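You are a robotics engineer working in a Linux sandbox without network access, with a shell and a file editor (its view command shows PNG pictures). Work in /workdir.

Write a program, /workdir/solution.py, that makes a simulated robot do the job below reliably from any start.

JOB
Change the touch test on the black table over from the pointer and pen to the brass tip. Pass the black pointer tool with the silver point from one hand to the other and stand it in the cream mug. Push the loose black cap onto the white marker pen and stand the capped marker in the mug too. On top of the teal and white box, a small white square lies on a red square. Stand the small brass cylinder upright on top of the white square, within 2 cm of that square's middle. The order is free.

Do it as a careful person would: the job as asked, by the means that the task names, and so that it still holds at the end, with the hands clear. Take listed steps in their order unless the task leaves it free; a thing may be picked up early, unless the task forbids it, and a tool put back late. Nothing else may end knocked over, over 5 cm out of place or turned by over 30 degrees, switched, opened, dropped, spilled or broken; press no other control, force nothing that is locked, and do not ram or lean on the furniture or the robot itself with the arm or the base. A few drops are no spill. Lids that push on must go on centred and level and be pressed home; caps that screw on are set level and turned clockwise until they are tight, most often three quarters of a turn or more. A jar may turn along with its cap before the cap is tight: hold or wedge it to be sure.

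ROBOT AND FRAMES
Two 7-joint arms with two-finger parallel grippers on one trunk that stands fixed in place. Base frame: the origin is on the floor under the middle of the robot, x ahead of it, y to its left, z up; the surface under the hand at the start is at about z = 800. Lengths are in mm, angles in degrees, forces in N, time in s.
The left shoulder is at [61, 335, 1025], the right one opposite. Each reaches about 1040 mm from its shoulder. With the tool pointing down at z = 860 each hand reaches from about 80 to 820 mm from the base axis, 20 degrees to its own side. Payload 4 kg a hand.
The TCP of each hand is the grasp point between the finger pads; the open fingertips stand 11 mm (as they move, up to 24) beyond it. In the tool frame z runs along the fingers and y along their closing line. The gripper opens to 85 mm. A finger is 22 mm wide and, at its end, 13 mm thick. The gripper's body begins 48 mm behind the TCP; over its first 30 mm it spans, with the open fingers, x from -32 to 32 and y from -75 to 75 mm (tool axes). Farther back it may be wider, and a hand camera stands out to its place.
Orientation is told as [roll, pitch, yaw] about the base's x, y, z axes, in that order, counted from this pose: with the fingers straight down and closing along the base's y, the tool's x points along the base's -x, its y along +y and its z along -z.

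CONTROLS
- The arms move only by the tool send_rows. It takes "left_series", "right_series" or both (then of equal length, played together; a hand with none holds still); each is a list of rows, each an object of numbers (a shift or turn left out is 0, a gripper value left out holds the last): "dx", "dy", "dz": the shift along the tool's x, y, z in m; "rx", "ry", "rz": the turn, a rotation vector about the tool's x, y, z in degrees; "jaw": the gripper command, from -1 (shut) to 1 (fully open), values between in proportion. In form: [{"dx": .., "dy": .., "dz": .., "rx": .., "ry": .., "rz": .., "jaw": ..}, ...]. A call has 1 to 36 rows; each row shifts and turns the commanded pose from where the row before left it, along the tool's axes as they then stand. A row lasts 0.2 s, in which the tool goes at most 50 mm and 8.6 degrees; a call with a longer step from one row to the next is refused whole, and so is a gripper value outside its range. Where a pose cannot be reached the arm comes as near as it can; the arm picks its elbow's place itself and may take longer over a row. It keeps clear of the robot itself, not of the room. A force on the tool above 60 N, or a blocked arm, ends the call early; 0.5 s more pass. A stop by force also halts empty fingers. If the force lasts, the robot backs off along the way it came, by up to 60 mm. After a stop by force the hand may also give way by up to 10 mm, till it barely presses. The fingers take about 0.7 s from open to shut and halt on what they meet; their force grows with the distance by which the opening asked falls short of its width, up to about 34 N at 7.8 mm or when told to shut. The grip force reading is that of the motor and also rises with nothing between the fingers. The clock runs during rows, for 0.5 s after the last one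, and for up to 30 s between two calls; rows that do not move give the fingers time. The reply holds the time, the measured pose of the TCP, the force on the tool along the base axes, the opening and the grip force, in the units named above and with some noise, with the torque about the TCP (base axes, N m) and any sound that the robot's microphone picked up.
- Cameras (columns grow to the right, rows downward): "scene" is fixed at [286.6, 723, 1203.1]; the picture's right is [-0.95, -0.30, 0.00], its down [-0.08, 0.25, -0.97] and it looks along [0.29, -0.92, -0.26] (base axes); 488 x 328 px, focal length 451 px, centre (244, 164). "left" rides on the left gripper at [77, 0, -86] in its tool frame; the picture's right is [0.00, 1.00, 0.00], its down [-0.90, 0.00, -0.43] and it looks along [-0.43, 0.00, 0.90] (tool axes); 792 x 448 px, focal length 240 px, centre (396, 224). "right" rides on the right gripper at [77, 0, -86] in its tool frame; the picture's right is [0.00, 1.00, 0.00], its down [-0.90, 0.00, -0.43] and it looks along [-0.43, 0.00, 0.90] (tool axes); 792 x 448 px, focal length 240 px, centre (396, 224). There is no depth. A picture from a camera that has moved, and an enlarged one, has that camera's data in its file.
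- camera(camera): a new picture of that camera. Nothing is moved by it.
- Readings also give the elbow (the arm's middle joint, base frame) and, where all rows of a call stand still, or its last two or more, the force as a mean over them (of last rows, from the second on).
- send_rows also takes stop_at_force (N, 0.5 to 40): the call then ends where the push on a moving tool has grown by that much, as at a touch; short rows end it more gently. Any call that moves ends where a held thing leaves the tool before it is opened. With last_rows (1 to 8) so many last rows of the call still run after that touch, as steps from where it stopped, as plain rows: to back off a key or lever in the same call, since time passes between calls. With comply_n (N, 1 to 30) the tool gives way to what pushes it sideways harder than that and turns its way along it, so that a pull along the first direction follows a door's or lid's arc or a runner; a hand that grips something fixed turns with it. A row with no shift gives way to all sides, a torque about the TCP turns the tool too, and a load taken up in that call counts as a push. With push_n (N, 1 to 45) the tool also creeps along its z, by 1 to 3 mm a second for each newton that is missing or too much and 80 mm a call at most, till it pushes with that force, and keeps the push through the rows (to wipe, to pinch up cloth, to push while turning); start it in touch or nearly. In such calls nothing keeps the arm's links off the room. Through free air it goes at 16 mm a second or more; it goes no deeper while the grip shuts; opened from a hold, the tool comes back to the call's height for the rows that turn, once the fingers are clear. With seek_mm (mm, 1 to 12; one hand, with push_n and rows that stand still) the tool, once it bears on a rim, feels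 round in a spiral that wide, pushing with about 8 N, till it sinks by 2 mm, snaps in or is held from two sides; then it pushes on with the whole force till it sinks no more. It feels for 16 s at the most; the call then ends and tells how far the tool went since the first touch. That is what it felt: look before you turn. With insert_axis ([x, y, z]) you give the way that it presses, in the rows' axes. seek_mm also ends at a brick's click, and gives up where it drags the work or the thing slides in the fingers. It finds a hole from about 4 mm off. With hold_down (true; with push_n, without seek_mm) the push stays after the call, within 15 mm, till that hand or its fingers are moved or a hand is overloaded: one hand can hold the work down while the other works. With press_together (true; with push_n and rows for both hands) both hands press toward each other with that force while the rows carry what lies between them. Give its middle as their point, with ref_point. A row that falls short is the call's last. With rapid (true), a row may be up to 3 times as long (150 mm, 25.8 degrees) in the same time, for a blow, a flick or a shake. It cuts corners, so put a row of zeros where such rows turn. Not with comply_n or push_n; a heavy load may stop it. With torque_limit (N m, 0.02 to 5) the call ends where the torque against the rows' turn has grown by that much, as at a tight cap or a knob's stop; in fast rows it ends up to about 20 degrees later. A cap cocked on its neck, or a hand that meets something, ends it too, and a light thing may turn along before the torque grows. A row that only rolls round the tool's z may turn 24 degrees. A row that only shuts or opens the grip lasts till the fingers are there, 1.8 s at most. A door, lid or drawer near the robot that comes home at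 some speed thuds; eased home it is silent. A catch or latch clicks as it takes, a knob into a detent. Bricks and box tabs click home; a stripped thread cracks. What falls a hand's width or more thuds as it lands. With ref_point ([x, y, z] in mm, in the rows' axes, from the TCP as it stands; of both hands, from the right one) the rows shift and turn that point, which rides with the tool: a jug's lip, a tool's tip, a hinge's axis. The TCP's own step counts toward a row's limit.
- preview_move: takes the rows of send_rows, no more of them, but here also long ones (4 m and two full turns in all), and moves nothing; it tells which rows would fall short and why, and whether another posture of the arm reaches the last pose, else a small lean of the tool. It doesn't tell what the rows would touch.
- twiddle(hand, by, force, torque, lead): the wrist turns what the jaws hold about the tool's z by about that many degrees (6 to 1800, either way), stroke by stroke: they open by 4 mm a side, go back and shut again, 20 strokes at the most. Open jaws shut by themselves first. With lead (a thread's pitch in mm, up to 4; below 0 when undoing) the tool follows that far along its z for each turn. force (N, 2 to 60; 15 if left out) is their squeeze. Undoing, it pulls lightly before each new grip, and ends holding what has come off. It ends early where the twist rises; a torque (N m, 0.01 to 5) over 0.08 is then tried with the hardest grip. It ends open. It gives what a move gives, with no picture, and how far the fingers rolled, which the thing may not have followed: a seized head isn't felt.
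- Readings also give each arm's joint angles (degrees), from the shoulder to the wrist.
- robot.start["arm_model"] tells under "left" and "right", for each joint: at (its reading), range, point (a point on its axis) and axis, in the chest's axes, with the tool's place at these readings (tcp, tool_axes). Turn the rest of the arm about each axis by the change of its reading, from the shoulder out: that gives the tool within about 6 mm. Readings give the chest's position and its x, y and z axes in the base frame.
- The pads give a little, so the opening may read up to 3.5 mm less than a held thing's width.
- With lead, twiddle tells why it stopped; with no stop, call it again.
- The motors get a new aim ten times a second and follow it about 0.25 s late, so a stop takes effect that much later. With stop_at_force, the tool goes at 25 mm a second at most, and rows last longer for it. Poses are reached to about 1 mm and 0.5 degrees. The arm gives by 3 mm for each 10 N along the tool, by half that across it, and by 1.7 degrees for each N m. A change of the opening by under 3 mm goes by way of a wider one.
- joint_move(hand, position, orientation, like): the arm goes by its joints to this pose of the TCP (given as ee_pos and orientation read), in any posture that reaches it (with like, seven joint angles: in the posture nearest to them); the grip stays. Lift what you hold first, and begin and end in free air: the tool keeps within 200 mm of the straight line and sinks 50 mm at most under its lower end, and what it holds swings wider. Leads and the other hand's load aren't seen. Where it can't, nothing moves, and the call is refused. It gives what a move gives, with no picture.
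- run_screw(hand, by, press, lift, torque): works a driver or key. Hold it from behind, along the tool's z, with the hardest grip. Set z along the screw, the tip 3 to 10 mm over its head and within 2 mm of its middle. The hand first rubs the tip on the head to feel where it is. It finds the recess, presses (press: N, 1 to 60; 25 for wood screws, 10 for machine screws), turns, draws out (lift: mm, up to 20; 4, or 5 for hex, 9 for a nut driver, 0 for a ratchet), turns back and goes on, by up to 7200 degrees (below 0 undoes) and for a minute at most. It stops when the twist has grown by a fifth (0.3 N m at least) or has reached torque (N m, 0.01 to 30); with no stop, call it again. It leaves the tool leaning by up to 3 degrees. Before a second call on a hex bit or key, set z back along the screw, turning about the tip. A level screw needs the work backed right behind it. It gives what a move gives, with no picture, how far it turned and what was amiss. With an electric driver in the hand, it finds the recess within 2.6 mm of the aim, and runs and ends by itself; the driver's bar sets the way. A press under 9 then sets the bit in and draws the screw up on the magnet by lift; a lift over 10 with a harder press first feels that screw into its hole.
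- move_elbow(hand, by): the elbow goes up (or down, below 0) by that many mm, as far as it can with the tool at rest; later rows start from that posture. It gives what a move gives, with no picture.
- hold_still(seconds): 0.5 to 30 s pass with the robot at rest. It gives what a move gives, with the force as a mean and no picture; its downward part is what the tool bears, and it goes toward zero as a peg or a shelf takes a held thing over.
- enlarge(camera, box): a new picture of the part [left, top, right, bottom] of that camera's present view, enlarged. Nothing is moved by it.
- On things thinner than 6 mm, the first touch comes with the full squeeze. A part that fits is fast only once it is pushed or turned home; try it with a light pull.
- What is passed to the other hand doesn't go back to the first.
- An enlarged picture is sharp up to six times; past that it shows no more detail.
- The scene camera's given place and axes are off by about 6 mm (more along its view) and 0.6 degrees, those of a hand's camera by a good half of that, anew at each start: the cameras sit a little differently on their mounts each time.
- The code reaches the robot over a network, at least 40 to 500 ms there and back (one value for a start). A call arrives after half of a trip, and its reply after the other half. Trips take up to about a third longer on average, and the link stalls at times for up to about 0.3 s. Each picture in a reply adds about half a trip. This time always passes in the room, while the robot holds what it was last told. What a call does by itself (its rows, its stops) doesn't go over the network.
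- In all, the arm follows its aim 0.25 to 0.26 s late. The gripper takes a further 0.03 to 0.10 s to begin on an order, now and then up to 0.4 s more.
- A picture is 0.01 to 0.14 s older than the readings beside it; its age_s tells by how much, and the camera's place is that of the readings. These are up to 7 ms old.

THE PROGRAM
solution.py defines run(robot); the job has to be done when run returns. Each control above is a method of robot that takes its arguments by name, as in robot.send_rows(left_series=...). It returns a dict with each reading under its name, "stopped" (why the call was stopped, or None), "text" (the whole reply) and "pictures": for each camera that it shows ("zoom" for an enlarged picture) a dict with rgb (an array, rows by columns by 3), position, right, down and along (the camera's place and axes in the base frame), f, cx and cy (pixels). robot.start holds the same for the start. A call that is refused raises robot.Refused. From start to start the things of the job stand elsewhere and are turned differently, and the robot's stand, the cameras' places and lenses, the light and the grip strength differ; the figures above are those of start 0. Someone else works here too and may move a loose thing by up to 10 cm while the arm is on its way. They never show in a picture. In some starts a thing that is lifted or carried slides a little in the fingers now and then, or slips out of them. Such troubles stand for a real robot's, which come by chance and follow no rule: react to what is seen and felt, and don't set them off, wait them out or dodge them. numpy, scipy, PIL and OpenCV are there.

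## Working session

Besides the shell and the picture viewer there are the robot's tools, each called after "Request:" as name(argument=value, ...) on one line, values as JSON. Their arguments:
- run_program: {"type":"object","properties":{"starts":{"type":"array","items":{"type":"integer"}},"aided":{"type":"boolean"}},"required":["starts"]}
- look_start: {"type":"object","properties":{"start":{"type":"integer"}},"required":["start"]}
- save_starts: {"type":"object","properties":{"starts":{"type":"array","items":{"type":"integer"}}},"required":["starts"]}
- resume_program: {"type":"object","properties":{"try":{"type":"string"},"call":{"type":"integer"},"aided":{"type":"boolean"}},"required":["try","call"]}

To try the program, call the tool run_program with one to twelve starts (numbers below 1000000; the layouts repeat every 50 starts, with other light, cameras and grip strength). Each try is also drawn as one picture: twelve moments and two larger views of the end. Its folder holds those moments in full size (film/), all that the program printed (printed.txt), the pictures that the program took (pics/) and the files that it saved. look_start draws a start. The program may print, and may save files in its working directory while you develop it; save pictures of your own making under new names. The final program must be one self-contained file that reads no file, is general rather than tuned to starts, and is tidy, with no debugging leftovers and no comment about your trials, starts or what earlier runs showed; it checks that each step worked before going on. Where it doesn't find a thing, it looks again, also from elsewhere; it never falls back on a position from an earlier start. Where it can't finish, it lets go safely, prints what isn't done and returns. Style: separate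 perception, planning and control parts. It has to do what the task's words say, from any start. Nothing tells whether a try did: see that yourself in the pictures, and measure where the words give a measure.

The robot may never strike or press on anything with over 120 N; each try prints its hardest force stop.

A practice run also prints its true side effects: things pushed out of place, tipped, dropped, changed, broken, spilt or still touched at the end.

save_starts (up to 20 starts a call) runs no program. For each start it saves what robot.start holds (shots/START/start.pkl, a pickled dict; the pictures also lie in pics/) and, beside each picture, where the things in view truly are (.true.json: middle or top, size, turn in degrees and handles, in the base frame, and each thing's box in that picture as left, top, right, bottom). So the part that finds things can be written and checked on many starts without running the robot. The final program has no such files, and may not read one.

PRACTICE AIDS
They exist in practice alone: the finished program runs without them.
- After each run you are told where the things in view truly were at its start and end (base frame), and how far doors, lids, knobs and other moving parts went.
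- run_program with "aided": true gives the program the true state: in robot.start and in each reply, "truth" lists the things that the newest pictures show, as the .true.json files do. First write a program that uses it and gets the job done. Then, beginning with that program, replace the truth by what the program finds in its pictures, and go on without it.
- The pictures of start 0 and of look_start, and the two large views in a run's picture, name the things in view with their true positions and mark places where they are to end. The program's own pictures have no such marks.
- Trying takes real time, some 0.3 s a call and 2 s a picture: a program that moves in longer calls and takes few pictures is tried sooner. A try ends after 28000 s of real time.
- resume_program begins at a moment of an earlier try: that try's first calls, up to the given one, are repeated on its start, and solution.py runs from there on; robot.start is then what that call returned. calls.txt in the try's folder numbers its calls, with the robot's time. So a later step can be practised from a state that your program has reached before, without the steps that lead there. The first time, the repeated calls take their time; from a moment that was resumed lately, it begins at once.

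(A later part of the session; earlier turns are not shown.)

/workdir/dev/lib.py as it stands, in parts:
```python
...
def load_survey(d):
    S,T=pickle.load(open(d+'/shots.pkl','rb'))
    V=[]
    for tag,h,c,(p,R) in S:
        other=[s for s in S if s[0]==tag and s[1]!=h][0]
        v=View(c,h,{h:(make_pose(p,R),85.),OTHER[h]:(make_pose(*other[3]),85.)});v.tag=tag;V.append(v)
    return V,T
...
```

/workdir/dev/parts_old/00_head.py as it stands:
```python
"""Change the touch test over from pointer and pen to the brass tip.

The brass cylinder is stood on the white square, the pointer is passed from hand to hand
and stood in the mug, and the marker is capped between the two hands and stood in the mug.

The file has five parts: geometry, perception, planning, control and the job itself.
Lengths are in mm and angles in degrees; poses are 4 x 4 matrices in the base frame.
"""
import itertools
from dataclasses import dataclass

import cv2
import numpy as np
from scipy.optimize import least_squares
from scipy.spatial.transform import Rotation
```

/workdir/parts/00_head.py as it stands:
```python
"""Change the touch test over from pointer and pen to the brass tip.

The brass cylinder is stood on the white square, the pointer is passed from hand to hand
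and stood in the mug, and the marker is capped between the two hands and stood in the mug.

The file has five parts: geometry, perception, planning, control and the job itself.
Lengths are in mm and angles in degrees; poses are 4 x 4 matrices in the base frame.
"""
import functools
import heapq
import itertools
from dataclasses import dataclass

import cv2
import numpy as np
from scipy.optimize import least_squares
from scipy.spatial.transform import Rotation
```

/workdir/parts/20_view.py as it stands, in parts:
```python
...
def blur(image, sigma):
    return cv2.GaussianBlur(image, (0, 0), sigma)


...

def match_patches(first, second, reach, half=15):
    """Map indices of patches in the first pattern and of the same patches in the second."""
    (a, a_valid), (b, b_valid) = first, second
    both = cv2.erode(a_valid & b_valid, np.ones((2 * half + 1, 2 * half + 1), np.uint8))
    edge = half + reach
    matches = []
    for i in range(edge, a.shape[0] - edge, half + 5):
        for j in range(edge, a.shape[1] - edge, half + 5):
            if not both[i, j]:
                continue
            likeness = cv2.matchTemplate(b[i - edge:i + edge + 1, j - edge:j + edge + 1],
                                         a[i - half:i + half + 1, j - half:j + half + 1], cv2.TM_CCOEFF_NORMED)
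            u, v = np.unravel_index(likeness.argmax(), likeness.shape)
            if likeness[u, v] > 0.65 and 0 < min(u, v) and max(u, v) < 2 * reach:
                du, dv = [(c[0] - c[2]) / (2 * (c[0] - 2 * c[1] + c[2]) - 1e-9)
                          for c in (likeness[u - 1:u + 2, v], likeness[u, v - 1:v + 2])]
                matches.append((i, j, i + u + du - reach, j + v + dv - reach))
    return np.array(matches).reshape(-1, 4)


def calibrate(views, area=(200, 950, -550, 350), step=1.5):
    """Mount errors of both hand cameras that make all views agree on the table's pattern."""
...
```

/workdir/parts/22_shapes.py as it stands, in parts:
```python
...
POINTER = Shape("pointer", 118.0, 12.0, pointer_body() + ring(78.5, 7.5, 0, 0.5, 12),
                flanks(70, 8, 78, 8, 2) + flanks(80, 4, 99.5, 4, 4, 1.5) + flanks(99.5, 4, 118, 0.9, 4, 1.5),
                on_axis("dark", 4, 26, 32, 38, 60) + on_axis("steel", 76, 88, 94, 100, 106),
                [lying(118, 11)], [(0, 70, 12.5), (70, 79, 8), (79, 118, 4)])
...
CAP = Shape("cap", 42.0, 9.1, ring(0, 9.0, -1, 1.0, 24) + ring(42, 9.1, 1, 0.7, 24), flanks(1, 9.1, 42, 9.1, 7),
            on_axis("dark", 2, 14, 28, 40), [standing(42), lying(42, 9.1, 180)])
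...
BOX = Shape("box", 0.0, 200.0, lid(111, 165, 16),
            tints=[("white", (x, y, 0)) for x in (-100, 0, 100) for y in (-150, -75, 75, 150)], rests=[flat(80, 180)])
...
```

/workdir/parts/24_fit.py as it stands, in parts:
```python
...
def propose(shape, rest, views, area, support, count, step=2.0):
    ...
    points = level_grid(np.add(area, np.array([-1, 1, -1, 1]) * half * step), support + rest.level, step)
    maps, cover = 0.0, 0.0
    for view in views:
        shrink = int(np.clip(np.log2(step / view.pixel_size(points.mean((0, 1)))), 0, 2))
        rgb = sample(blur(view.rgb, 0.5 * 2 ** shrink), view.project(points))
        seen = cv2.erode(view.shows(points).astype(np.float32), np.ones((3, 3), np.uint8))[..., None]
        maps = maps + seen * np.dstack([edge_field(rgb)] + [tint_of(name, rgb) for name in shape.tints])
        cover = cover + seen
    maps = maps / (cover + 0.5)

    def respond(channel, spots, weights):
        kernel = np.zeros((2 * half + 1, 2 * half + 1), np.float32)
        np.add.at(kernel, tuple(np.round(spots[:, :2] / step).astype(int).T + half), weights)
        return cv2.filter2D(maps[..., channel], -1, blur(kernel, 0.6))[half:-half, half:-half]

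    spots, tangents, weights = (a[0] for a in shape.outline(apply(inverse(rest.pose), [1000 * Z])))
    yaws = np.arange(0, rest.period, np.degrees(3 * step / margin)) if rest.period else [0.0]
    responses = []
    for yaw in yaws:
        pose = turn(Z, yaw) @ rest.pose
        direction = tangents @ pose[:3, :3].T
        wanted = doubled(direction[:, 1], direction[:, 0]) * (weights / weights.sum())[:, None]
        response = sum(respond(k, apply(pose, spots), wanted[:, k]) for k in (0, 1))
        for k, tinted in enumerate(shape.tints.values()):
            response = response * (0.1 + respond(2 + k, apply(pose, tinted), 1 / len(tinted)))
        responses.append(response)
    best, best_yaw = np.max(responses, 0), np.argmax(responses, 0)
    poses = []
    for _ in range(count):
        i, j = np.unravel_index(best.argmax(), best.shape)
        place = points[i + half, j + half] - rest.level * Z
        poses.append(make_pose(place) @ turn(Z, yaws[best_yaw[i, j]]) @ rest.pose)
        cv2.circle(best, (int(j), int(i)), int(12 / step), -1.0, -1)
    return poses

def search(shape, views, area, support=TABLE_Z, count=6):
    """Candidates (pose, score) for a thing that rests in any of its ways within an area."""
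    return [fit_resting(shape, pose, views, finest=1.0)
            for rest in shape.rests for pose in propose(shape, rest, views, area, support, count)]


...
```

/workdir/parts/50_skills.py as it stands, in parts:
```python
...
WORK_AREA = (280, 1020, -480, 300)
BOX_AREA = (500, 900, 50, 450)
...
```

```bash
cd /workdir; cat parts/60_job.py dev/debug.py dev/lib.py dev/build.sh dev/t_plan2.py dev/v_held.py dev/mont.py
```

```text
# ======================================================================================
# The job
# ======================================================================================

def exists(plans, limit=9.0):
    return any(plan.cost < limit for plan in itertools.islice(plans, 1))


class Job(Skills):
    """The three tasks. Each goes on from the present state, so that it can be called again after trouble."""

    def __init__(self, robot):
        super().__init__(robot)
        self.giver = None
        self.passed = self.capped = False
        self.blocked_spots = []

    def take_stock(self):
        views = self.survey()
        if self.recognise(BOX, views, BOX_AREA):
            self.recognise(WHITE_SQUARE, views, around(self.scene.poses[BOX][:3, 3], 150))
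        for shape in (MUG, MARKER, POINTER, BRASS, CAP):
            self.recognise(shape, views, WORK_AREA)

    def mug_floor(self):
        self.find(MUG)
        return along(self.scene.poses[MUG], MUG_DEPTH)

    def mug_plans(self, hand, load):
        goals, costs = mug_goals(self.scene, load, self.blocked_spots)
        return put_plans(self.scene, hand, self.arms.tool(hand), load, goals, costs, MUG_DEPTH + 35)

    def square_plans(self, hand, load):
        return put_plans(self.scene, hand, self.arms.tool(hand), load, *square_goals(self.scene, load), 35)

    def stand_in_mug(self, shape, hands, ends, anyhow):
        floor = self.mug_floor()
        hand = self.take(shape, hands, lambda h: fit_to_stand(h, shape, ends, floor), anyhow,
                         lambda h, load: exists(self.mug_plans(h, load)))
        load = self.scene.loads[hand]
        plan = self.bring_over(hand, MUG, lambda: self.mug_plans(hand, load))
        short = self.lower(plan)
        front_down = load.grip[2, 2] > 0
        foot = along(self.held_pose(hand), shape.length * front_down)
        self.recognise(MUG, [self.eyes.wide(OTHER[hand])], around(floor, 120))
        if short > 12 or np.linalg.norm((foot - self.mug_floor())[:2]) > MUG_BORE:
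            self.blocked_spots.append(foot)
            self.arms.move(hand, [plan.hover], step=15.0)
            raise Trouble(f"the {shape.name} did not go down into the mug")
        self.let_go(plan)
        self.placed.add(shape)
        self.blocked_spots.clear()
        self.check_mug(hand, {shape: front_down})

    def check_mug(self, hand, things):
        mug = self.scene.poses[MUG]
        self.go_home(OTHER[hand])
        self.watch(hand, mug[:3, 3] + 40 * Z, facing=Z)
        views = self.look(hand, MUG, mug)
        for shape, front_down in things.items():
            pose, score = fit_in_mug(shape, mug, views[1:], front_down)
            self.scene.poses[shape] = pose

    def stow_pointer(self):
        self.mug_floor()
        if not self.passed:
            self.giver = self.take(POINTER, [self.giver] if self.giver else HANDS, lambda hand: POINTER_MIDDLE,
                                   POINTER_ANYHOW, lambda hand, load: exists(handover_plans(self.scene, hand, load)))
            self.pass_pointer(self.giver)
            self.passed = True
        self.stand_in_mug(POINTER, [OTHER[self.giver]], POINTER_BUTT, POINTER_ANYHOW)

    def stow_marker(self):
        if not self.capped:
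            floor = self.mug_floor()
            on_marker = (seated(0.0) @ CAP_END[0], CAP_END[1])
            cap_hand = self.take(CAP, ["right"], lambda hand: (CAP_END[0], fit_to_stand(hand, CAPPED, on_marker, floor)[1]),
                                 CAP_ANYHOW, lambda hand, load: True)
            marker_hand = self.take(MARKER, [OTHER[cap_hand]], lambda hand: MARKER_MIDDLE, MARKER_ANYHOW,
                                    lambda hand, load: exists(capping_plans(self.scene, hand, load, self.scene.loads[cap_hand])))
            self.press_cap(marker_hand)
            self.capped = True
        self.stand_in_mug(CAPPED, HANDS, CAPPED_END, CAPPED_ANYHOW)

    def set_brass(self):
        self.find(BOX)
        self.find(WHITE_SQUARE)
        square = self.scene.poses[WHITE_SQUARE][:3, 3]
        hand = self.take(BRASS, HANDS, lambda h: fit_to_stand(h, BRASS, BRASS_END, square), BRASS_ANYHOW,
                         lambda h, load: exists(self.square_plans(h, load)))
        plan = self.bring_over(hand, WHITE_SQUARE, lambda: self.square_plans(hand, self.scene.loads[hand]))
        if abs(self.lower(plan)) > 8:
            self.arms.move(hand, [plan.hover], step=15.0)
            raise Trouble("the brass cylinder did not come down on the white square")
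        self.let_go(plan)
        self.placed.add(BRASS)

    def do(self):
        self.take_stock()
        tasks = {POINTER: self.stow_pointer, BRASS: self.set_brass, CAPPED: self.stow_marker}
        for shape, task in tasks.items():
            for _ in range(5):
                try:
                    task()
                    break
                except Trouble as trouble:
                    print("Trouble:", trouble)
        for hand in HANDS:
            self.go_home(hand)


def run(robot):
    Job(robot).do()


# ---------------------------------------------------------------- development logging
import pickle, time, traceback
np.set_printoptions(precision=1, suppress=True, linewidth=250)
_LOG = open('log.txt', 'a')
_J = [None]
_DUMP = []
_NAMES = {'pointer': 'black pointer tool', 'marker': 'white marker pen', 'capped marker': 'white marker pen', 'cap': 'black marker cap',
          'brass cylinder': 'brass test cylinder', 'mug': 'mug', 'box': 'teal and white box', 'white square': 'white square'}
_T = {}
_N = [0]
def _log(*a):
    print(f"[{_N[0]} {_J[0].arms.reply.get('time_s', 0):.0f}s c{time.process_time():.0f}]", *a, file=_LOG, flush=True)
def _desc(hand, t):
    z = t[:3, 2]
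    return f'{hand[0]}{t[:3,3].round()} tilt {angle_between(-Z,z):.0f} az {bearing(z):.0f} tw {twist_of(hand,t):.0f}'
def _gd(g):
    return f'o{g[:3,3]} ax{np.degrees(np.arctan2(g[0,2],g[2,2])):.1f}'
class _Spy:
    def __init__(self, robot):
        self._r, self.start, self.Refused = robot, robot.start, robot.Refused
    def __getattr__(self, name):
        f = getattr(self._r, name)
        def call(**k):
            r = f(**k); _N[0] += 1
            for t in r.get('truth') or []: _T[t['name']] = t
            ex = [l for l in r['text'].split('\n') if l and not l.startswith(('left_', 'right_', 'chest', 'time_s')) and 'allow' not in l]
            if name == 'preview_move':
                if 'fall short' in r['text']: _log('  preview:', r['text'][:230].replace('\n', ' '))
            elif name not in ('camera', 'enlarge'):
                _J[0].arms.reply = r
                for h in HANDS:
                    if h + '_series' in k or k.get('hand') == h:
                        t = _J[0].arms.tool(h)
                        _log('   ', name[:4], len(k.get(h + '_series', [])), k.get('stop_at_force', ''), _desc(h, t), 'w', r[h + '_gripper_width'], r[h + '_grip_force'], 'F', r[h + '_ft_force'],
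                             'q', np.round(r[h + '_joint angles']).astype(int).tolist(), 'de', int(np.linalg.norm(elbow_and_wrist(h, t)[0] - r[h + '_elbow'])), r['stopped'] or '', ex or '')
            return r
        return call
def _wrap(cls, name, before=None, after=None):
    f = getattr(cls, name)
    def g(self, *a, **k):
        if before: before(self, *a, **k)
        try:
            r = f(self, *a, **k)
        except Trouble as e:
            if not getattr(e, 'seen', 0): e.seen = 1; _log('TROUBLE in', name, e)
            raise
        if after: after(self, r, *a, **k)
        return r
    setattr(cls, name, g)
def _nm(a): return ' '.join(x.name if isinstance(x, Shape) else x for x in a if isinstance(x, (Shape, str)))
for _n in 'pick lay_down bring_over pass_pointer press_cap aim_cap watch go_home let_go hand_on stow_pointer stow_marker set_brass check_mug confirm find lower'.split():
    if hasattr(Job, _n):
        _wrap(Job, _n, None if _n in ('find', 'go_home', 'confirm') else (lambda n: lambda s, *a, **k: _log(n, _nm(a)))(_n))
def _rec(s, r, shape, views, area):
    t = _T.get(_NAMES[shape.name]); p = s.scene.poses.get(shape)
    sc = None if p is None else round(fit_resting(shape, p, views, 0.3, 1.0)[1], 2)
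    _log('  recognise', shape.name, r, sc, None if p is None else (shape.middle(p), round(float(bearing(p[:3, 2]))), round(p[2, 2])), t and (t['centre'], t['yaw'], t['tilt']))
    if not r: _dump('rec', shape=shape.name, views=views, area=area, pose=p, truth=t)
_wrap(Job, 'recognise', after=_rec)
def _dump(kind, views, **k):
    vs = [dict(png=cv2.imencode('.png', v.rgb)[1], f=v.f, cx=v.cx, cy=v.cy, pose=v.pose, hand=v.hand, hands=v.hands) for v in views]
    with open('dump.pkl', 'ab') as f: pickle.dump(dict(kind=kind, n=_N[0], views=vs, **k), f)
_fit_held = fit_held
def fit_held(shape, grip, views, holder):
    g, s = _fit_held(shape, grip, views, holder)
    t = _T.get(_NAMES[shape.name]); w = _J[0].arms.tool(holder) @ g
    _log('  held', shape.name, holder, len(views), f'{s:.2f}', _gd(grip), '->', _gd(g), '| mid', along(w, 64.5 if shape is CAPPED else shape.length / 2), f'tilt {angle_between(w[:3,2], Z):.1f}', t and (t['centre'], t['yaw'], t['tilt']))
    _dump('held', views, shape=shape.name, grip=grip, fit=g, score=s, holder=holder, truth=t)
    return g, s
_fit_in_mug = fit_in_mug
def fit_in_mug(shape, mug, views, *a):
    p, s = _fit_in_mug(shape, mug, views, *a)
    t = _T.get(_NAMES[shape.name])
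    _log('  in mug', shape.name, f'{s:.2f}', along(p, 64.5 if shape is CAPPED else shape.length / 2), f'tilt {angle_between(p[:3,2], Z):.1f}', t and (t['centre'], t['yaw'], t['tilt']))
    _dump('mug', views, shape=shape.name, mug=mug, fit=p, score=s, truth=t)
    return p, s
_wrap(Job, 'approach', lambda s, p: _log('  plan', f'{p.cost:.1f}', _desc(p.hand, p.tool), p.opening, '' if p.grip is None else _gd(p.grip)))
def run(robot):
    job = _J[0] = Job(_Spy(robot))
    for t in robot.start.get('truth') or []: _T[t['name']] = t
    try:
        job.do()
    except Exception:
        _log(traceback.format_exc()); print(traceback.format_exc()[-600:])
    _log('END', [s.name for s in job.placed]); print('placed', len(job.placed), 'calls', _N[0], 'cpu', int(time.process_time()))
import glob,pickle,time,sys
src=''.join(open(f).read() for f in sorted(glob.glob('/workdir/parts/*.py')))
exec(compile(src,'parts','exec'),globals())
np.set_printoptions(precision=2,suppress=True,linewidth=200)
def load_survey(d):
    S,T=pickle.load(open(d+'/shots.pkl','rb'))
    V=[]
    for tag,h,c,(p,R) in S:
        other=[s for s in S if s[0]==tag and s[1]!=h][0]
        v=View(c,h,{h:(make_pose(p,R),85.),OTHER[h]:(make_pose(*other[3]),85.)});v.tag=tag;V.append(v)
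    return V,T
NAMES={'pointer':'black pointer tool','marker':'white marker pen','cap':'black marker cap','brass cylinder':'brass test cylinder','mug':'mug','box':'teal and white box','red square':'red test square','white square':'white square'}
def true_xy(shape,T):
    t=T[NAMES[shape.name]];c=np.array(t['centre'],float)
    if shape is MUG:c=c-17.8*heading(t['yaw'])
    return c[:2],t['yaw']+(90 if shape is MARKER else 0)
def draw(view,shape,pose,im=None,col=(0,255,0),k=1):
    if im is None: im=cv2.resize(view.rgb[:,:,::-1],None,fx=k,fy=k)
    p,t,w=shape.outline(apply(inverse(pose[None]),[view.eye])[:,0])
    for q in view.project(apply(pose,p[0][w[0]>0])):
        if abs(q).max()<1e4: cv2.circle(im,tuple(np.round((q+.5)*k-.5).astype(int).tolist()),1,col,-1)
    return im
SH={s.name:s for s in (POINTER,MARKER,CAPPED,CAP,BRASS,MUG,BOX,WHITE_SQUARE,RED_SQUARE)}
def mkview(d):
    P=d['pose'];v=View(dict(rgb=cv2.imdecode(d['png'],1),f=d['f'],cx=d['cx'],cy=d['cy'],position=P[:3,3],right=P[:3,0],down=P[:3,1],along=P[:3,2]),d['hand'],d['hands']);return v
def dumps(run,kind=None):
    out=[]
    with open(f'/workdir/runs/{run}/dump.pkl','rb') as f:
        while True:
            try:d=pickle.load(f)
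            except EOFError:break
            if kind in(None,d['kind']):
                d['views']=[mkview(v) for v in d['views']];d['shape']=SH[d['shape']];d['run']=run;out.append(d)
    return out
from mont import mont
#!/bin/bash
cd /workdir
if [ "$1" = final ]; then cat parts/*.py > solution.py; else cat parts/*.py dev/debug.py $1 > solution.py; fi
python3 -m pyflakes solution.py 2>/dev/null | head; python3 -c "import ast;ast.parse(open('solution.py').read())"; wc -l solution.py
from t_plan import *
for k in map(int,sys.argv[1:]):
    s=scene_of(k);print(k)
    for h in HANDS:
        for ch,sk in((POINTER_MIDDLE,(0,)),(POINTER_ANYHOW,np.arange(-45,46,15))):
            p,dt=first(pick_plans(s,h,HOME[h],POINTER,ch,sk))
            if p is None:continue
            L=Load(POINTER,p.grip)
            t=time.time();r=routes(h,HOME[h],p.hover,hand_spheres(p.opening),s.solids());print('  route',len(r),r and len(r[0]),round(time.time()-t,1))
            m,dt=first(handover_plans(s,h,L))
            print('  hand',p.grip[:3,3],p.grip[:3,2],f'{dt:.1f}s',m and (round(m.cost,1),desc(h,m.tool),desc(OTHER[h],m.partner.tool)))
            t=time.time();g=table_goals(s,h,L,POINTER_MIDDLE);q,dt=first(put_plans(s,h,p.hover,L,*g,35));print('  lay',round(time.time()-t,1),q and (round(q.cost,1),q.tool[:3,3],desc(h,q.tool)))
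            if m:
                L2=Load(POINTER,inverse(m.partner.tool)@m.tool@p.grip)
                q,dt=first(put_plans(s,OTHER[h],m.partner.tool,L2,*mug_goals(s,L2),122));print('  mug',round(dt,1),q and (round(q.cost,1),q.tool[:3,3],desc(OTHER[h],q.tool)))
                if q:
                    busy=arm_solids(OTHER[h],q.hover,40)+arm_solids(OTHER[h],q.tool,40)+s.solids()
                    w,dt=first(look_plans(h,m.tool,POINTER.middle(q.hover@L2.grip),hand_spheres(85),busy,busy,facing=q.tool[:3,1]));print('  watch',round(dt,1),w and (round(w.cost,1),w.tool[:3,3],desc(h,w.tool)))
            break
    c,_=first(pick_plans(s,'right',HOME['right'],CAP,CAP_END));p,_=first(pick_plans(s,'left',HOME['left'],MARKER,MARKER_MIDDLE))
    m,dt=first(capping_plans(s,'left',Load(MARKER,p.grip),Load(CAP,c.grip)))
    print('  cap',desc('left',p.tool),p.grip[:3,3],p.grip[:3,2],f'{dt:.1f}s',m and (round(m.cost,1),desc('left',m.tool),desc('right',m.partner.tool),(inverse(m.tool)@m.partner.tool)[1,1].round(2)))
from lib import *
ims=[]
for d in dumps(sys.argv[1],'held'):
    if len(sys.argv)>2 and str(d['n']) not in sys.argv[2:]:continue
    for v in d['views']:
        t=v.hands[d['holder']][0]
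        im=draw(v,d['shape'],t@d['grip'],col=(0,0,255));draw(v,d['shape'],t@d['fit'],im)
        cv2.putText(im,f"{d['n']} {d['shape'].name} {v.hand} {d['score']:.2f}",(5,20),0,.7,(0,255,255),2);ims.append(im)
mont(ims,3 if len(ims)>4 else 2,'/workdir/dev/m1.png',.7 if len(ims)>4 else 1)
import sys,cv2,numpy as np
def mont(files,cols,out,scale=1.0,label=True):
    ims=[cv2.imread(f) if isinstance(f,str) else f for f in files]
    h=max(i.shape[0] for i in ims);w=max(i.shape[1] for i in ims)
    rows=(len(ims)+cols-1)//cols
    M=np.zeros((rows*h,cols*w,3),np.uint8)
    for k,i in enumerate(ims):
        r,c=divmod(k,cols);M[r*h:r*h+i.shape[0],c*w:c*w+i.shape[1]]=i
        if label and isinstance(files[k],str): cv2.putText(M,files[k][-28:],(c*w+3,r*h+14),0,0.45,(0,255,255),1)
    if scale!=1: M=cv2.resize(M,None,fx=scale,fy=scale,interpolation=cv2.INTER_AREA if scale<1 else cv2.INTER_CUBIC)
    cv2.imwrite(out,M)
if __name__=='__main__':
    mont(sys.argv[4:],int(sys.argv[2]),sys.argv[1],float(sys.argv[3]))
```

View /workdir/start0/pics/000_scene.png

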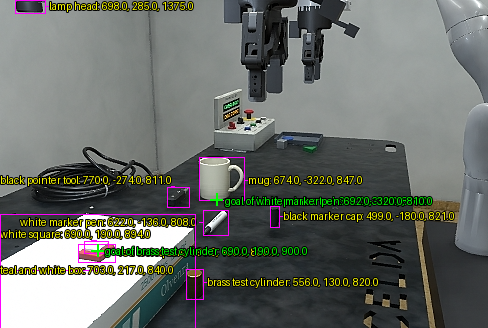

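View /workdir/runs/008_start5/pics/212_zoom.png

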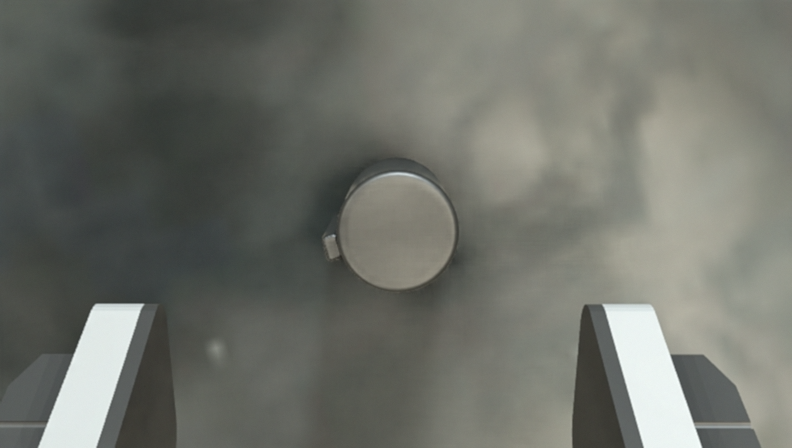

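```bash
cd /workdir; cat dev/t_plan.py dev/t_det.py; ls runs/008_start5; head -c 5000 runs/008_start5/log.txt
```

```text
from lib import *
import json
def truth(k):
    T={}
    for f in glob.glob(f'/workdir/shots/{k}/pics/*.true.json'):
        d=json.load(open(f))
        for t in (d if isinstance(d,list) else d.get('things',d)): T[t['name']]=t
    return T
def scene_of(k):
    T=truth(k);s=Scene()
    for sh in(POINTER,MARKER,CAP,BRASS,MUG):
        xy,yaw=true_xy(sh,T)
        s.poses[sh]=make_pose((*xy,800))@turn(Z,yaw)@sh.rests[0].pose
        if sh is MUG:s.handle=yaw
    m=true_xy(MARKER,T)[0]
    s.poses[BOX]=make_pose((m[0]+81,m[1]+353,880))@turn(Z,-1);s.poses[WHITE_SQUARE]=make_pose((m[0]+68,m[1]+326,897))
    return s
def desc(hand,t):
    z=t[:3,2];return f'[{hand[0]} tilt {angle_between(-Z,z):.0f} az {bearing(z):.0f} tw {twist_of(hand,t):.0f} s {strain(hand,t):.1f}]'
def first(g):
    t=time.time();p=next(g,None);return p,time.time()-t
if __name__=='__main__':
  for k in map(int,sys.argv[1:]):
    s=scene_of(k);out=f'{k}: '
    for sh,ch,sk in((POINTER,POINTER_MIDDLE,(0,)),(POINTER,POINTER_ANYHOW,np.arange(-45,46,15)),(BRASS,BRASS_END,(0,)),(MARKER,MARKER_MIDDLE,(0,)),(CAP,CAP_END,(0,))):
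        out+=f'\n   {sh.name[:6]}'
        for h in HANDS:
            p,dt=first(pick_plans(s,h,HOME[h],sh,ch,sk))
            out+=f' {dt:.1f}s '+('none' if p is None else f'{p.cost:.1f} o{p.opening:.0f}'+desc(h,p.tool))
    print(out)
from lib import *
cal=pickle.load(open('/workdir/dev/cal.pkl','rb'))
tags=sys.argv[1].split(',')
for d in sorted(glob.glob('/workdir/runs/006_*')):
    V,T=load_survey(d)
    for v in V:v.correct(cal[d][v.hand])
    V=[v for v in V if v.tag in tags];out=d[-7:]+' ';t0=time.time()
    for sh,sup,area in((BOX,800,(500,900,50,450)),(RED_SQUARE,880,None),(WHITE_SQUARE,892,None),(CAP,800,(300,1000,-450,250)),(BRASS,800,(300,1000,-450,250))):
        xy,yaw=true_xy(sh,T)
        f=sorted(search(sh,V,area or around(xy+5,100 if sh is RED_SQUARE else 15),sup,6 if sh.length else 3),key=lambda c:-c[1])
        err=[np.linalg.norm(sh.middle(p)[:2]-xy) for p,s in f]
        bad=[s for (p,s),e in zip(f,err) if e>25]
        out+=f'| {sh.name[:3]} {err[0]:.1f} {f[0][1]:.2f}/{max(bad+[0]):.2f} '
        if sh is BOX:out+=f'{wrap(bearing(f[0][0][:3,0])-yaw):.1f} '
        if sh.length:out+=f'{max(s for p,s in f if abs(p[2,2])<.5):.2f} '
    print(out,round(time.time()-t0))
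calls.txt
dump.pkl
film
film.png
log.txt
pics
printed.txt
solution.py
[1 3s c1]     send 13  l[ 398.  169. 1039.] tilt 0 az 0 tw -90 w 85.3 0.0 F [0.5, -0.9, 0.0] q [31, 10, 7, 97, -1, 73, 66] de 3  
[1 3s c1]     send 13  r[ 401. -201. 1041.] tilt 0 az -153 tw 90 w 85.0 0.0 F [0.3, 0.1, 0.6] q [-8, 12, -35, 97, 7, 74, 62] de 41  
[4 7s c1]     send 15  l[ 422.  110. 1021.] tilt 20 az -20 tw -0 w 85.3 0.2 F [0.2, -0.1, -0.3] q [44, 5, 10, 110, 5, 46, -37] de 3  
[4 7s c1]     send 15  r[ 419. -218. 1019.] tilt 20 az 10 tw -0 w 85.0 0.1 F [0.3, -0.3, 0.4] q [-7, -1, -26, 117, 4, 44, -22] de 6  
[7 9s c1]     send 6  l[ 601.   40. 1022.] tilt 35 az -25 tw -10 w 85.3 0.2 F [0.4, 0.5, -0.1] q [36, 22, 9, 95, -3, 28, -16] de 13  
[7 9s c1]     send 6  r[ 622. -229. 1017.] tilt 35 az 10 tw 0 w 85.0 0.1 F [1.0, -0.6, 1.1] q [-7, 18, -22, 103, 19, 26, -26] de 41  
[9 9s c28]   recognise box True 0.59 (array([653. , 317.2, 880. ]), 0, 1) ([653.0, 317.0, 840.0], -1.0, 0)
[9 9s c29]   recognise white square True 0.48 (array([639.5, 290. , 897. ]), 0, 1) ([640.0, 290.0, 894.0], 0.0, 0)
[9 9s c30]   recognise mug True 0.6 (array([ 583. , -204. ,  847.5]), 0, -1) ([582.0, -223.0, 847.0], -94.0, 0)
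[9 9s c48]   recognise marker True 0.41 (array([572.8, -36. , 808.5]), 87, 0) ([572.0, -36.0, 808.0], -2.0, 90)
[9 9s c62]   recognise pointer True 0.51 (array([506., -45., 811.]), 73, 0) ([506.0, -45.0, 811.0], 74.0, 0)
[9 9s c65]   recognise brass cylinder True 0.64 (array([638.8,  58.8, 820. ]), 0, -1) ([639.0, 58.0, 820.0], 85.0, 0)
[9 9s c68]   recognise cap True 0.54 (array([449.8, -79.2, 821. ]), 0, -1) ([449.0, -80.0, 821.0], 0.0, 0)
[9 9s c68] stow_pointer 
[9 9s c68] pick pointer
[11 42s c68]     send 8  l[430. 292. 976.] tilt 35 az -45 tw -35 w 85.3 0.0 F [0.3, 0.0, 0.1] q [-56, 6, -38, 128, -46, 39, 88] de 28  
[11 42s c68]   plan 0.3 r[505. -48. 826.] tilt 0 az 44 tw 73 50.0 o[-56.   -0.   14.7] ax90.0
[13 47s c69]     send 15  r[503. -48. 899.] tilt 0 az -178 tw 73 w 50.2 0.1 F [0.1, 0.1, -0.3] q [11, 43, -38, 81, 27, 66, 20] de 111  
[15 47s c73]   recognise pointer True 0.35 (array([506.2, -44.5, 811. ]), 74, 0) ([506.0, -45.0, 811.0], 74.0, 0)
[15 47s c74]   recognise cap True 0.33 (array([450., -80., 821.]), 0, -1) ([449.0, -80.0, 821.0], 0.0, 0)
[16 53s c74]     send 3  r[506. -48. 872.] tilt 0 az 10 tw 74 w 50.2 0.0 F [0.1, -1.0, -0.5] q [11, 44, -37, 83, 29, 62, 19] de 110  
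[17 56s c74]     send 11 5.0 r[505. -47. 824.] tilt 0 az 10 tw 74 w 50.2 0.0 F [-0.3, 1.4, 0.4] q [12, 48, -37, 86, 33, 56, 16] de 117  
[18 57s c74]     send 2  r[506. -46. 826.] tilt 0 az 163 tw 73 w 50.2 0.0 F [-0.8, -0.7, 0.2] q [12, 49, -37, 85, 32, 57, 16] de 117  
[19 58s c74]     send 2  r[505. -48. 826.] tilt 0 az -178 tw 74 w 50.2 0.0 F [-0.3, -0.1, -0.3] q [12, 49, -37, 86, 32, 57, 17] de 117  
[20 60s c74]     send 3  r[505. -48. 826.] tilt 0 az 10 tw 74 w 24.3 40.5 F [0.1, -0.3, 1.2] q [12, 48, -37, 86, 33, 56, 16] de 120  
[21 62s c74]     send 5  r[506. -47. 875.] tilt 0 az -106 tw 74 w 0.3 32.3 F [0.6, -0.3, 0.0] q [11, 45, -38, 82, 30, 63, 19] de 114 stopped in row 5 (right hand): the held thing left the tool; the commanded pose is now the measured one ['stopped in row 5 (right hand): the held thing left the tool; the commanded pose is now the measured one']
[21 62s c74] TROUBLE in pick the pointer slipped out of the right hand
[21 62s c74] stow_pointer 
[21 62s c74] pick pointer
[21 62s c74] watch right
[23 64s c74]     send 4  r[ 474. -105.  971.] tilt 5 az -121 tw 60 w 84.7 0.0 F [-0.6, -0.5, -0.1] q [8, 34, -37, 82, 22, 76, 13] de 95  
[24 64s c82]   recognise pointer True 0.52 (array([505.9, -47.1, 811. ]), 75, 0) ([506.0, -47.0, 811.0], 74.0, 0)
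[24 64s c82]   plan 0.2 r[505. -50. 826.] tilt 0 az 46 tw 75 50.0 o[-56.   -0.   14.7] ax90.0
[26 73s c82]     send 4  r[505. -46. 895.] tilt 0 az -106 tw 74 w 50.0 0.0 F [0.4, -0.1, -0.1] q [12, 43, -38, 81, 28, 65, 21] de 108  
[28 73s c86]   recognise pointer True 0.35 (array([505.9, -47.1, 811. ]), 75, 0) ([506.0, -47.0, 811.0], 74.0, 0)
[29 78s c86]     send 3  r[505. -52. 870.] tilt 0 az 101 tw 74 w 50.0 0.0 F [0.4, 0.7, 0.0] q [10, 45, -38, 84, 30, 62, 20] de 112  
[30 81s c86]     send 10 5.0 r[506. -50. 826.] tilt 0 az 75 tw 75 w 50.0 0.1 F [-0.4, -0.3, -0.3] q [12, 48, -36, 86, 32, 56, 18] de 116  
[31 83s c86]     send 3  r[506. -50. 826.] tilt 0 az 75 tw 75 w 24.2 40.5 F [-0.6, -0.5, 0.0] q [12, 48, -36, 86, 32, 56, 18] de 115  
[32 84s c86]     send 5  r[506. -50. 876.] tilt 0 az -34 tw 74 w 24.2 40.9 F [0.1, 0.3, -1.1] q [11, 44, -38, 83, 29, 62, 20] de 112  
[32 84s c87] pass_pointer right
[34 87s c87]     send 9  r[501. -29. 949.] tilt 45 az -40 tw 90 w 24.2 41.0 F [0.3, -0.6, -0.6] q [45, 41, -23, 86, 60, 80, 1] de 71  
[34 87s c87]   plan 0.2 l[494. -79. 972.] tilt 34 az 23 tw -78 46.0 
[36 89s c88]     send 3  r[500. -31. 950.] tilt 45 az -40 tw 105 w 24.2 40.8 F [0.1, 1.0, -1.2] q [44, 42, -25, 86, 60, 81, 15] de 78  
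[36 89s c88]   plan 0.2 l[506. -75. 979.] tilt 24 az 25 tw -66 46.0 
[38 92s c88]     send 8  r[438. -30.
```

```bash
cd /workdir/dev; cat > t_speed.py <<'E'
from lib import *
import cProfile,pstats
cv2.setNumThreads(1)
d='/workdir/runs/006_start5'
V,T=load_survey(d);V=[v for v in V if v.tag in('start','mid','near','far')]
t=time.process_time();pr=cProfile.Profile();pr.enable()
m=calibrate(V);print('cal',time.process_time()-t);t=time.process_time()
f=search(POINTER,V,WORK_AREA);print('ptr',time.process_time()-t,max(s for p,s in f));t=time.process_time()
f=search(CAP,V,WORK_AREA);print('cap',time.process_time()-t,max(s for p,s in f));t=time.process_time()
f=search(BOX,V,BOX_AREA,count=3);print('box',time.process_time()-t,max(s for p,s in f));t=time.process_time()
pr.disable();pstats.Stats(pr).sort_stats('tottime').print_stats(12)
E
python3 t_speed.py | cut -c1-150 | grep -v '^$'; python3 -c "import cv2,scipy,numpy;print(cv2.__version__,scipy.__version__,numpy.__version__)"; python3 -c "import threadpoolctl" 
```

```text
cal 10.00323592
ptr 15.037191893000001 0.4966308213696997
cap 2.700801923 0.5252685736943215
box 11.167568345 0.6006417454044541
         267462 function calls (267396 primitive calls) in 38.481 seconds
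   Ordered by: internal time
   List reduced from 359 to 12 due to restriction <12>
   ncalls  tottime  percall  cumtime  percall filename:lineno(function)
      648   24.481    0.038   24.481    0.038 {filter2D}
     3925    7.351    0.002    7.351    0.002 {matchTemplate}
     1870    1.693    0.001    1.740    0.001 parts:164(project)
     4198    1.400    0.000    1.400    0.000 {method 'reduce' of 'numpy.ufunc' objects}
     3950    0.425    0.000    0.425    0.000 {method 'argmax' of 'numpy.ndarray' objects}
       40    0.372    0.009    1.299    0.032 parts:431(edge_field)
      792    0.237    0.000    0.237    0.000 {GaussianBlur}
    12690    0.214    0.000    0.266    0.000 parts:170(on_level)
     1816    0.169    0.000    0.169    0.000 parts:188(depth_of)
     1236    0.156    0.000    0.156    0.000 {remap}
       56    0.139    0.002    7.540    0.135 parts:236(match_patches)
4.12.0 1.16.1 2.3.5Traceback (most recent call last):
  File "<string>", line 1, in <module>
    import threadpoolctl
ModuleNotFoundError: No module named 'threadpoolctl'
```

```bash
cd /workdir; ls runs/005_start10/pics | tr '\n' ' '; cut -c1-260 runs/005_start10/printed.txt | tail -40
```

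```text
000_left.json 000_left.png 000_right.json 000_right.png 000_scene.json 000_scene.png 008_left.json 008_left.png 009_zoom.json 009_zoom.png 014_left.json 014_left.png 015_zoom.json 015_zoom.png 021_right.json 021_right.png 022_zoom.json 022_zoom.png 027_right.json 027_right.png 028_zoom.json 028_zoom.png 031_left.json 031_left.png 032_zoom.json 032_zoom.png 033_right.json 033_right.png 034_zoom.json 034_zoom.png 036_left.json 036_left.png 037_zoom.json 037_zoom.png 038_right.json 038_right.png 040_zoom.json 040_zoom.png 063_left.json 063_left.png 064_zoom.json 064_zoom.png 073_left.json 073_left.png 074_zoom.json 074_zoom.png 078_left.json 078_left.png 079_zoom.json 079_zoom.png 080_right.json 080_right.png 081_zoom.json 081_zoom.png jaw right t 50.2 p [444.9 -83.  838.4] F [-0.7, 0.7, -0.5] [0.0, -0.3, 0.5] w 18.4 20.7 q [31.9, 31.0, 6.3, 141.5, -160.2, 34.2, 171.9] None []
[444.57 -83.72 939.89] right t 52.2 p [445.2 -84.6 939.5] F [0.0, 0.2, 0.3] [-0.6, 0.5, -0.3] w 18.4 20.6 q [23.7, 11.7, -3.6, 134.9, -130.6, 9.8, 141.5] None []
   truth [('white marker pen', [400.0, 62.0, 917.0], -97.0, 25), ('black marker cap', [448.0, -81.0, 922.0], 0.0, 0)]
[ 400.63  -63.8  1022.51] right t 56.0 p [ 401.   -64.3 1023.8] F [0.6, -0.4, -0.5] [-0.7, 0.1, -0.3] w 18.4 20.7 q [-16.4, 24.0, -17.8, 122.2, -70.3, 64.0, 140.3] None []
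   truth [('white marker pen', [400.0, 62.0, 917.0], -97.0, 25), ('black marker cap', [400.0, -56.0, 1010.0], 47.0, 20)]
   truth [('white marker pen', [400.0, 62.0, 917.0], -97.0, 25), ('black marker cap', [400.0, -56.0, 1010.0], 47.0, 20)]
[ 400.61    8.31 1017.98] right t 59.8 p [ 399.9    7.3 1018.6] F [0.0, -0.2, -0.2] [1.1, 0.8, -0.3] w 18.4 20.8 q [-7.5, 25.8, -22.1, 121.8, -79.3, 54.9, 141.0] None []
   truth [('white marker pen', [400.0, 62.0, 917.0], -97.0, 25), ('black marker cap', [399.0, 16.0, 1005.0], 47.0, 21)]
   truth [('white marker pen', [400.0, 62.0, 917.0], -97.0, 25), ('black marker cap', [399.0, 16.0, 1005.0], 47.0, 21)]
[ 400.57   12.52 1008.91] right t 63.4 p [ 400.    13.  1008.7] F [0.6, 0.3, 0.3] [-0.3, -0.7, -0.2] w 18.4 20.9 q [-6.5, 27.1, -22.3, 122.0, -80.4, 53.4, 142.1] None []
[ 400.54   14.62 1004.37] right t 64.9 p [ 400.5   15.1 1004.4] F [-0.2, 0.9, 1.0] [0.6, -0.3, 0.4] w 18.4 20.6 q [-6.5, 28.3, -22.5, 122.3, -81.8, 53.3, 144.2] None []
[400.52  16.73 999.84] right t 66.3 p [ 401.    16.5 1000.1] F [-0.3, -0.2, -0.9] [1.0, -0.8, 1.5] w 18.4 20.7 q [-6.1, 28.7, -22.5, 122.5, -82.3, 52.6, 145.1] None []
[400.5   18.83 995.3 ] right t 67.8 p [400.7  20.5 996. ] F [0.2, -1.0, -2.5] [-0.8, -0.2, 2.5] w 18.4 21.0 q [-5.4, 29.3, -22.7, 122.4, -82.9, 51.9, 145.5] None []
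[400.48  20.94 990.77] right t 69.2 p [399.9  22.6 990.6] F [1.3, -3.6, -2.6] [-0.3, 3.2, 1.9] w 18.4 20.8 q [-5.3, 30.3, -22.9, 123.1, -84.6, 51.5, 147.7] None []
[400.47  21.57 989.41] right t 70.7 p [400.   22.  989.2] F [0.8, -4.1, -3.3] [-0.3, 3.5, 3.2] w 18.4 20.7 q [-5.3, 30.6, -22.8, 122.8, -84.0, 51.6, 147.6] None []
[400.46  22.2  988.05] right t 72.1 p [399.9  22.1 988.9] F [1.1, -4.0, -3.2] [-1.4, 4.0, 2.4] w 18.4 20.9 q [-5.2, 30.6, -22.8, 122.9, -84.0, 51.5, 147.6] None []
[400.46  22.83 986.69] right t 73.6 p [400.8  22.6 986.8] F [1.6, -4.6, -3.6] [-1.1, 4.3, 3.6] w 18.4 20.5 q [-5.1, 30.9, -22.7, 122.9, -84.4, 51.3, 147.9] None []
[400.45  23.46 985.32] right t 75.0 p [401.2  23.3 985.6] F [2.2, -4.1, -4.3] [-1.8, 4.4, 3.2] w 18.4 20.7 q [-4.9, 31.0, -22.7, 122.8, -84.5, 51.1, 147.9] None []
[400.44  24.09 983.96] right t 76.5 p [400.3  24.2 983.5] F [0.4, -4.4, -4.8] [-1.2, 4.8, 4.9] w 18.4 21.1 q [-4.8, 31.2, -22.8, 123.2, -85.2, 50.8, 148.7] None []
[400.44  24.73 982.6 ] right t 77.9 p [400.8  24.8 982.5] F [0.9, -4.0, -3.4] [-1.2, 4.8, 4.1] w 18.4 20.6 q [-4.7, 31.4, -22.8, 123.1, -85.2, 50.7, 148.7] None []
[400.43  25.36 981.24] right t 79.4 p [400.2  25.2 981.6] F [1.3, -4.9, -4.4] [-0.7, 6.3, 4.8] w 18.4 21.0 q [-4.7, 31.5, -22.8, 123.2, -85.5, 50.6, 149.2] None []
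[400.42  25.99 979.88] right t 80.8 p [399.9  25.4 981. ] F [1.4, -3.9, -5.9] [-1.0, 3.3, 5.4] w 18.4 21.0 q [-4.8, 31.9, -22.9, 123.2, -85.6, 50.8, 150.1] None []
[400.42  26.62 978.52] right t 82.3 p [400.9  26.  979.4] F [1.4, -4.1, -9.2] [-1.7, 3.8, 7.6] w 18.4 20.6 q [-4.5, 31.9, -22.8, 123.1, -85.6, 50.4, 149.7] None []
[400.41  27.25 977.16] right t 83.7 p [401.1  26.8 978.6] F [1.7, 0.3, -12.3] [-1.3, 0.6, 12.4] w 18.4 21.2 q [-4.6, 32.5, -22.9, 123.3, -86.3, 50.7, 150.4] None []
[400.4   27.88 975.8 ] right t 85.2 p [401.2  27.4 976.8] F [1.2, 2.0, -16.6] [-2.4, -1.8, 15.8] w 18.4 21.7 q [-4.3, 32.3, -22.9, 123.5, -86.8, 50.1, 150.8] None []
[400.4   28.51 974.44] right t 86.7 p [401.1  27.9 975.3] F [1.2, 4.3, -18.1] [-2.6, -4.5, 18.3] w 18.4 20.5 q [-4.2, 32.5, -22.9, 123.2, -86.4, 50.0, 150.4] None ['heard: snap']
[400.39  29.15 973.08] right t 88.1 p [400.3  28.  973.8] F [0.4, 5.3, -20.8] [-1.7, -6.0, 20.4] w 18.4 20.7 q [-4.2, 32.8, -22.9, 123.6, -87.0, 50.0, 151.6] None []
   truth [('white marker pen', [400.0, 64.0, 911.0], -98.0, 28), ('black marker cap', [400.0, 37.0, 961.0], 46.0, 24)]
[400.31  27.16 975.61] right t 90.6 p [400.2  27.2 974.6] F [0.5, 4.5, -18.3] [-0.2, -4.4, 18.6] w 18.4 20.2 q [-4.3, 32.6, -22.9, 123.5, -86.6, 50.0, 151.1] None []
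[400.32  26.32 977.43] right t 92.0 p [400.4  27.  976.2] F [0.6, 3.7, -14.9] [-0.5, -3.5, 16.0] w 18.4 20.4 q [-4.3, 32.5, -22.8, 123.2, -86.0, 50.3, 150.1] None []
[400.33  25.47 979.24] right t 93.5 p [400.1  26.  977.5] F [-1.2, 1.2, -10.6] [0.7, -1.0, 11.2] w 18.4 20.6 q [-4.4, 32.1, -22.8, 123.3, -85.9, 50.3, 149.9] None []
[400.34  24.63 981.06] right t 94.9 p [400.   25.2 978.8] F [-1.0, -2.4, -6.4] [0.0, 1.8, 6.1] w 18.4 21.1 q [-4.5, 31.8, -22.8, 123.4, -85.8, 50.3, 149.9] None []
[400.34  23.79 982.87] right t 96.4 p [400.1  25.  981.2] F [-0.7, -4.1, -1.5] [0.7, 4.0, 0.5] w 18.4 20.9 q [-4.6, 31.5, -22.8, 123.1, -85.3, 50.6, 149.0] None []
[400.35  22.95 984.68] right t 97.8 p [399.7  23.7 983.6] F [-1.3, -6.7, 3.4] [1.2, 5.9, -3.0] w 18.4 21.2 q [-4.8, 31.1, -22.7, 123.1, -84.8, 50.8, 148.3] None []
   truth [('white marker pen', [400.0, 58.0, 920.0], -98.0, 27), ('black marker cap', [399.0, 33.0, 971.0], 46.0, 24)]
jaw left t 101.4 p [399.5  75.  924.5] F [-0.3, 1.3, -0.6] [0.0, 0.9, -0.1] w 42.6 0.1 q [-49.7, 74.2, -78.6, 125.5, 18.2, 16.8, 71.3] None []
[400.04 152.26 953.18] left t 103.2 p [400.9 156.3 948.7] F [0.6, 0.0, -0.4] [-0.6, -0.4, 0.4] w 42.6 0.0 q [-63.0, 75.2, -84.7, 121.6, 16.7, 34.0, 74.1] None []
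   truth [('white marker pen', [400.0, 54.0, 920.0], -98.0, 24), ('black marker cap', [400.0, 30.0, 972.0], 46.0, 24)]
   truth [('white marker pen', [400.0, 54.0, 920.0], -98.0, 24), ('black marker cap', [399.0, 30.0, 972.0], 46.0, 24)]
hold right t 107.2 p [400.2  21.  984.7] F [0.4, 0.4, -0.9] [-0.5, 0.5, -0.6] w 18.4 20.9 q [-5.0, 30.7, -22.5, 122.9, -83.8, 51.0, 147.1] None []
```

```bash
cd /workdir; python3 - <<'E'
import re
def sub(f,a,b):
    s=open(f).read();assert s.count(a)==1,(f,a,s.count(a));open(f,'w').write(s.replace(a,b))
sub('parts/00_head.py','from scipy.optimize','from scipy import fft, signal\nfrom scipy.optimize')
sub('parts/20_view.py','''            likeness = cv2.matchTemplate(b[i - edge:i + edge + 1, j - edge:j + edge + 1],
                                         a[i - half:i + half + 1, j - half:j + half + 1], cv2.TM_CCOEFF_NORMED)
''','''            patch = window(a, i, j, half)
            likeness = (signal.fftconvolve(window(b, i, j, edge), patch[::-1, ::-1], "valid")
                        / (window(b_norms, i, j, reach) * np.linalg.norm(patch) + 1e-9))
''')
sub('parts/20_view.py','''    edge = half + reach
''','''    b_norms = np.sqrt(np.abs(cv2.boxFilter(b * b, -1, (2 * half + 1, 2 * half + 1), normalize=False)))
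    edge = half + reach
''')
sub('parts/20_view.py','''def match_patches(''','''def window(image, i, j, half):
    return image[i - half:i + half + 1, j - half:j + half + 1]


def match_patches(''')
sub('parts/24_fit.py','''    maps = maps / (cover + 0.5)

    def respond(channel, spots, weights):
        kernel = np.zeros((2 * half + 1, 2 * half + 1), np.float32)
        np.add.at(kernel, tuple(np.round(spots[:, :2] / step).astype(int).T + half), weights)
        return cv2.filter2D(maps[..., channel], -1, blur(kernel, 0.6))[half:-half, half:-half]
''','''    size = [fft.next_fast_len(n, real=True) for n in points.shape[:2]]
    spectra = fft.rfft2(np.moveaxis(blur((maps / (cover + 0.5)).astype(np.float32), 0.6), -1, 0), size)

    def respond(channel, spots, weights):
        kernel = np.zeros((2 * half + 1, 2 * half + 1), np.float32)
        np.add.at(kernel, tuple(half - np.round(spots[:, :2] / step).astype(int).T), weights)
        return fft.irfft2(spectra[channel] * fft.rfft2(kernel, size), size)[2 * half:len(points), 2 * half:len(points[0])]
''')
sub('parts/24_fit.py','best, best_yaw = np.max(responses, 0), np.argmax(responses, 0)','best, best_yaw = np.max(responses, 0).astype(np.float32), np.argmax(responses, 0)')
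E
cd dev; python3 t_speed.py | cut -c1-150 | grep -v '^$'
```

```text
cal 4.142925776
ptr 2.843698615 0.4887332325177031
cap 1.2990476599999994 0.525335185605413
box 1.2679290010000006 0.6006572795389606
         1235488 function calls (1235405 primitive calls) in 9.029 seconds
   Ordered by: internal time
   List reduced from 397 to 12 due to restriction <12>
   ncalls  tottime  percall  cumtime  percall filename:lineno(function)
     1870    1.643    0.001    1.695    0.001 parts:165(project)
     4209    1.169    0.000    1.169    0.000 {method 'reduce' of 'numpy.ufunc' objects}
     4573    0.789    0.000    0.789    0.000 {built-in method scipy.fft._pocketfft.pypocketfft.c2r}
     8502    0.748    0.000    0.748    0.000 {built-in method scipy.fft._pocketfft.pypocketfft.r2c}
       40    0.371    0.009    1.288    0.032 parts:438(edge_field)
     3950    0.305    0.000    0.305    0.000 {method 'argmax' of 'numpy.ndarray' objects}
    13392    0.237    0.000    0.296    0.000 parts:171(on_level)
      148    0.192    0.001    0.192    0.001 {GaussianBlur}
     1816    0.189    0.000    0.189    0.000 parts:189(depth_of)
     1236    0.163    0.000    0.163    0.000 {remap}
       56    0.150    0.003    1.405    0.025 parts:241(match_patches)
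```

```bash
cd /workdir; python3 dev/mont.py dev/m1.png 3 0.66 runs/005_start10/pics/{022,028,032,034,037,040,064,074,081}_zoom.png
```

```text
(no output)
```

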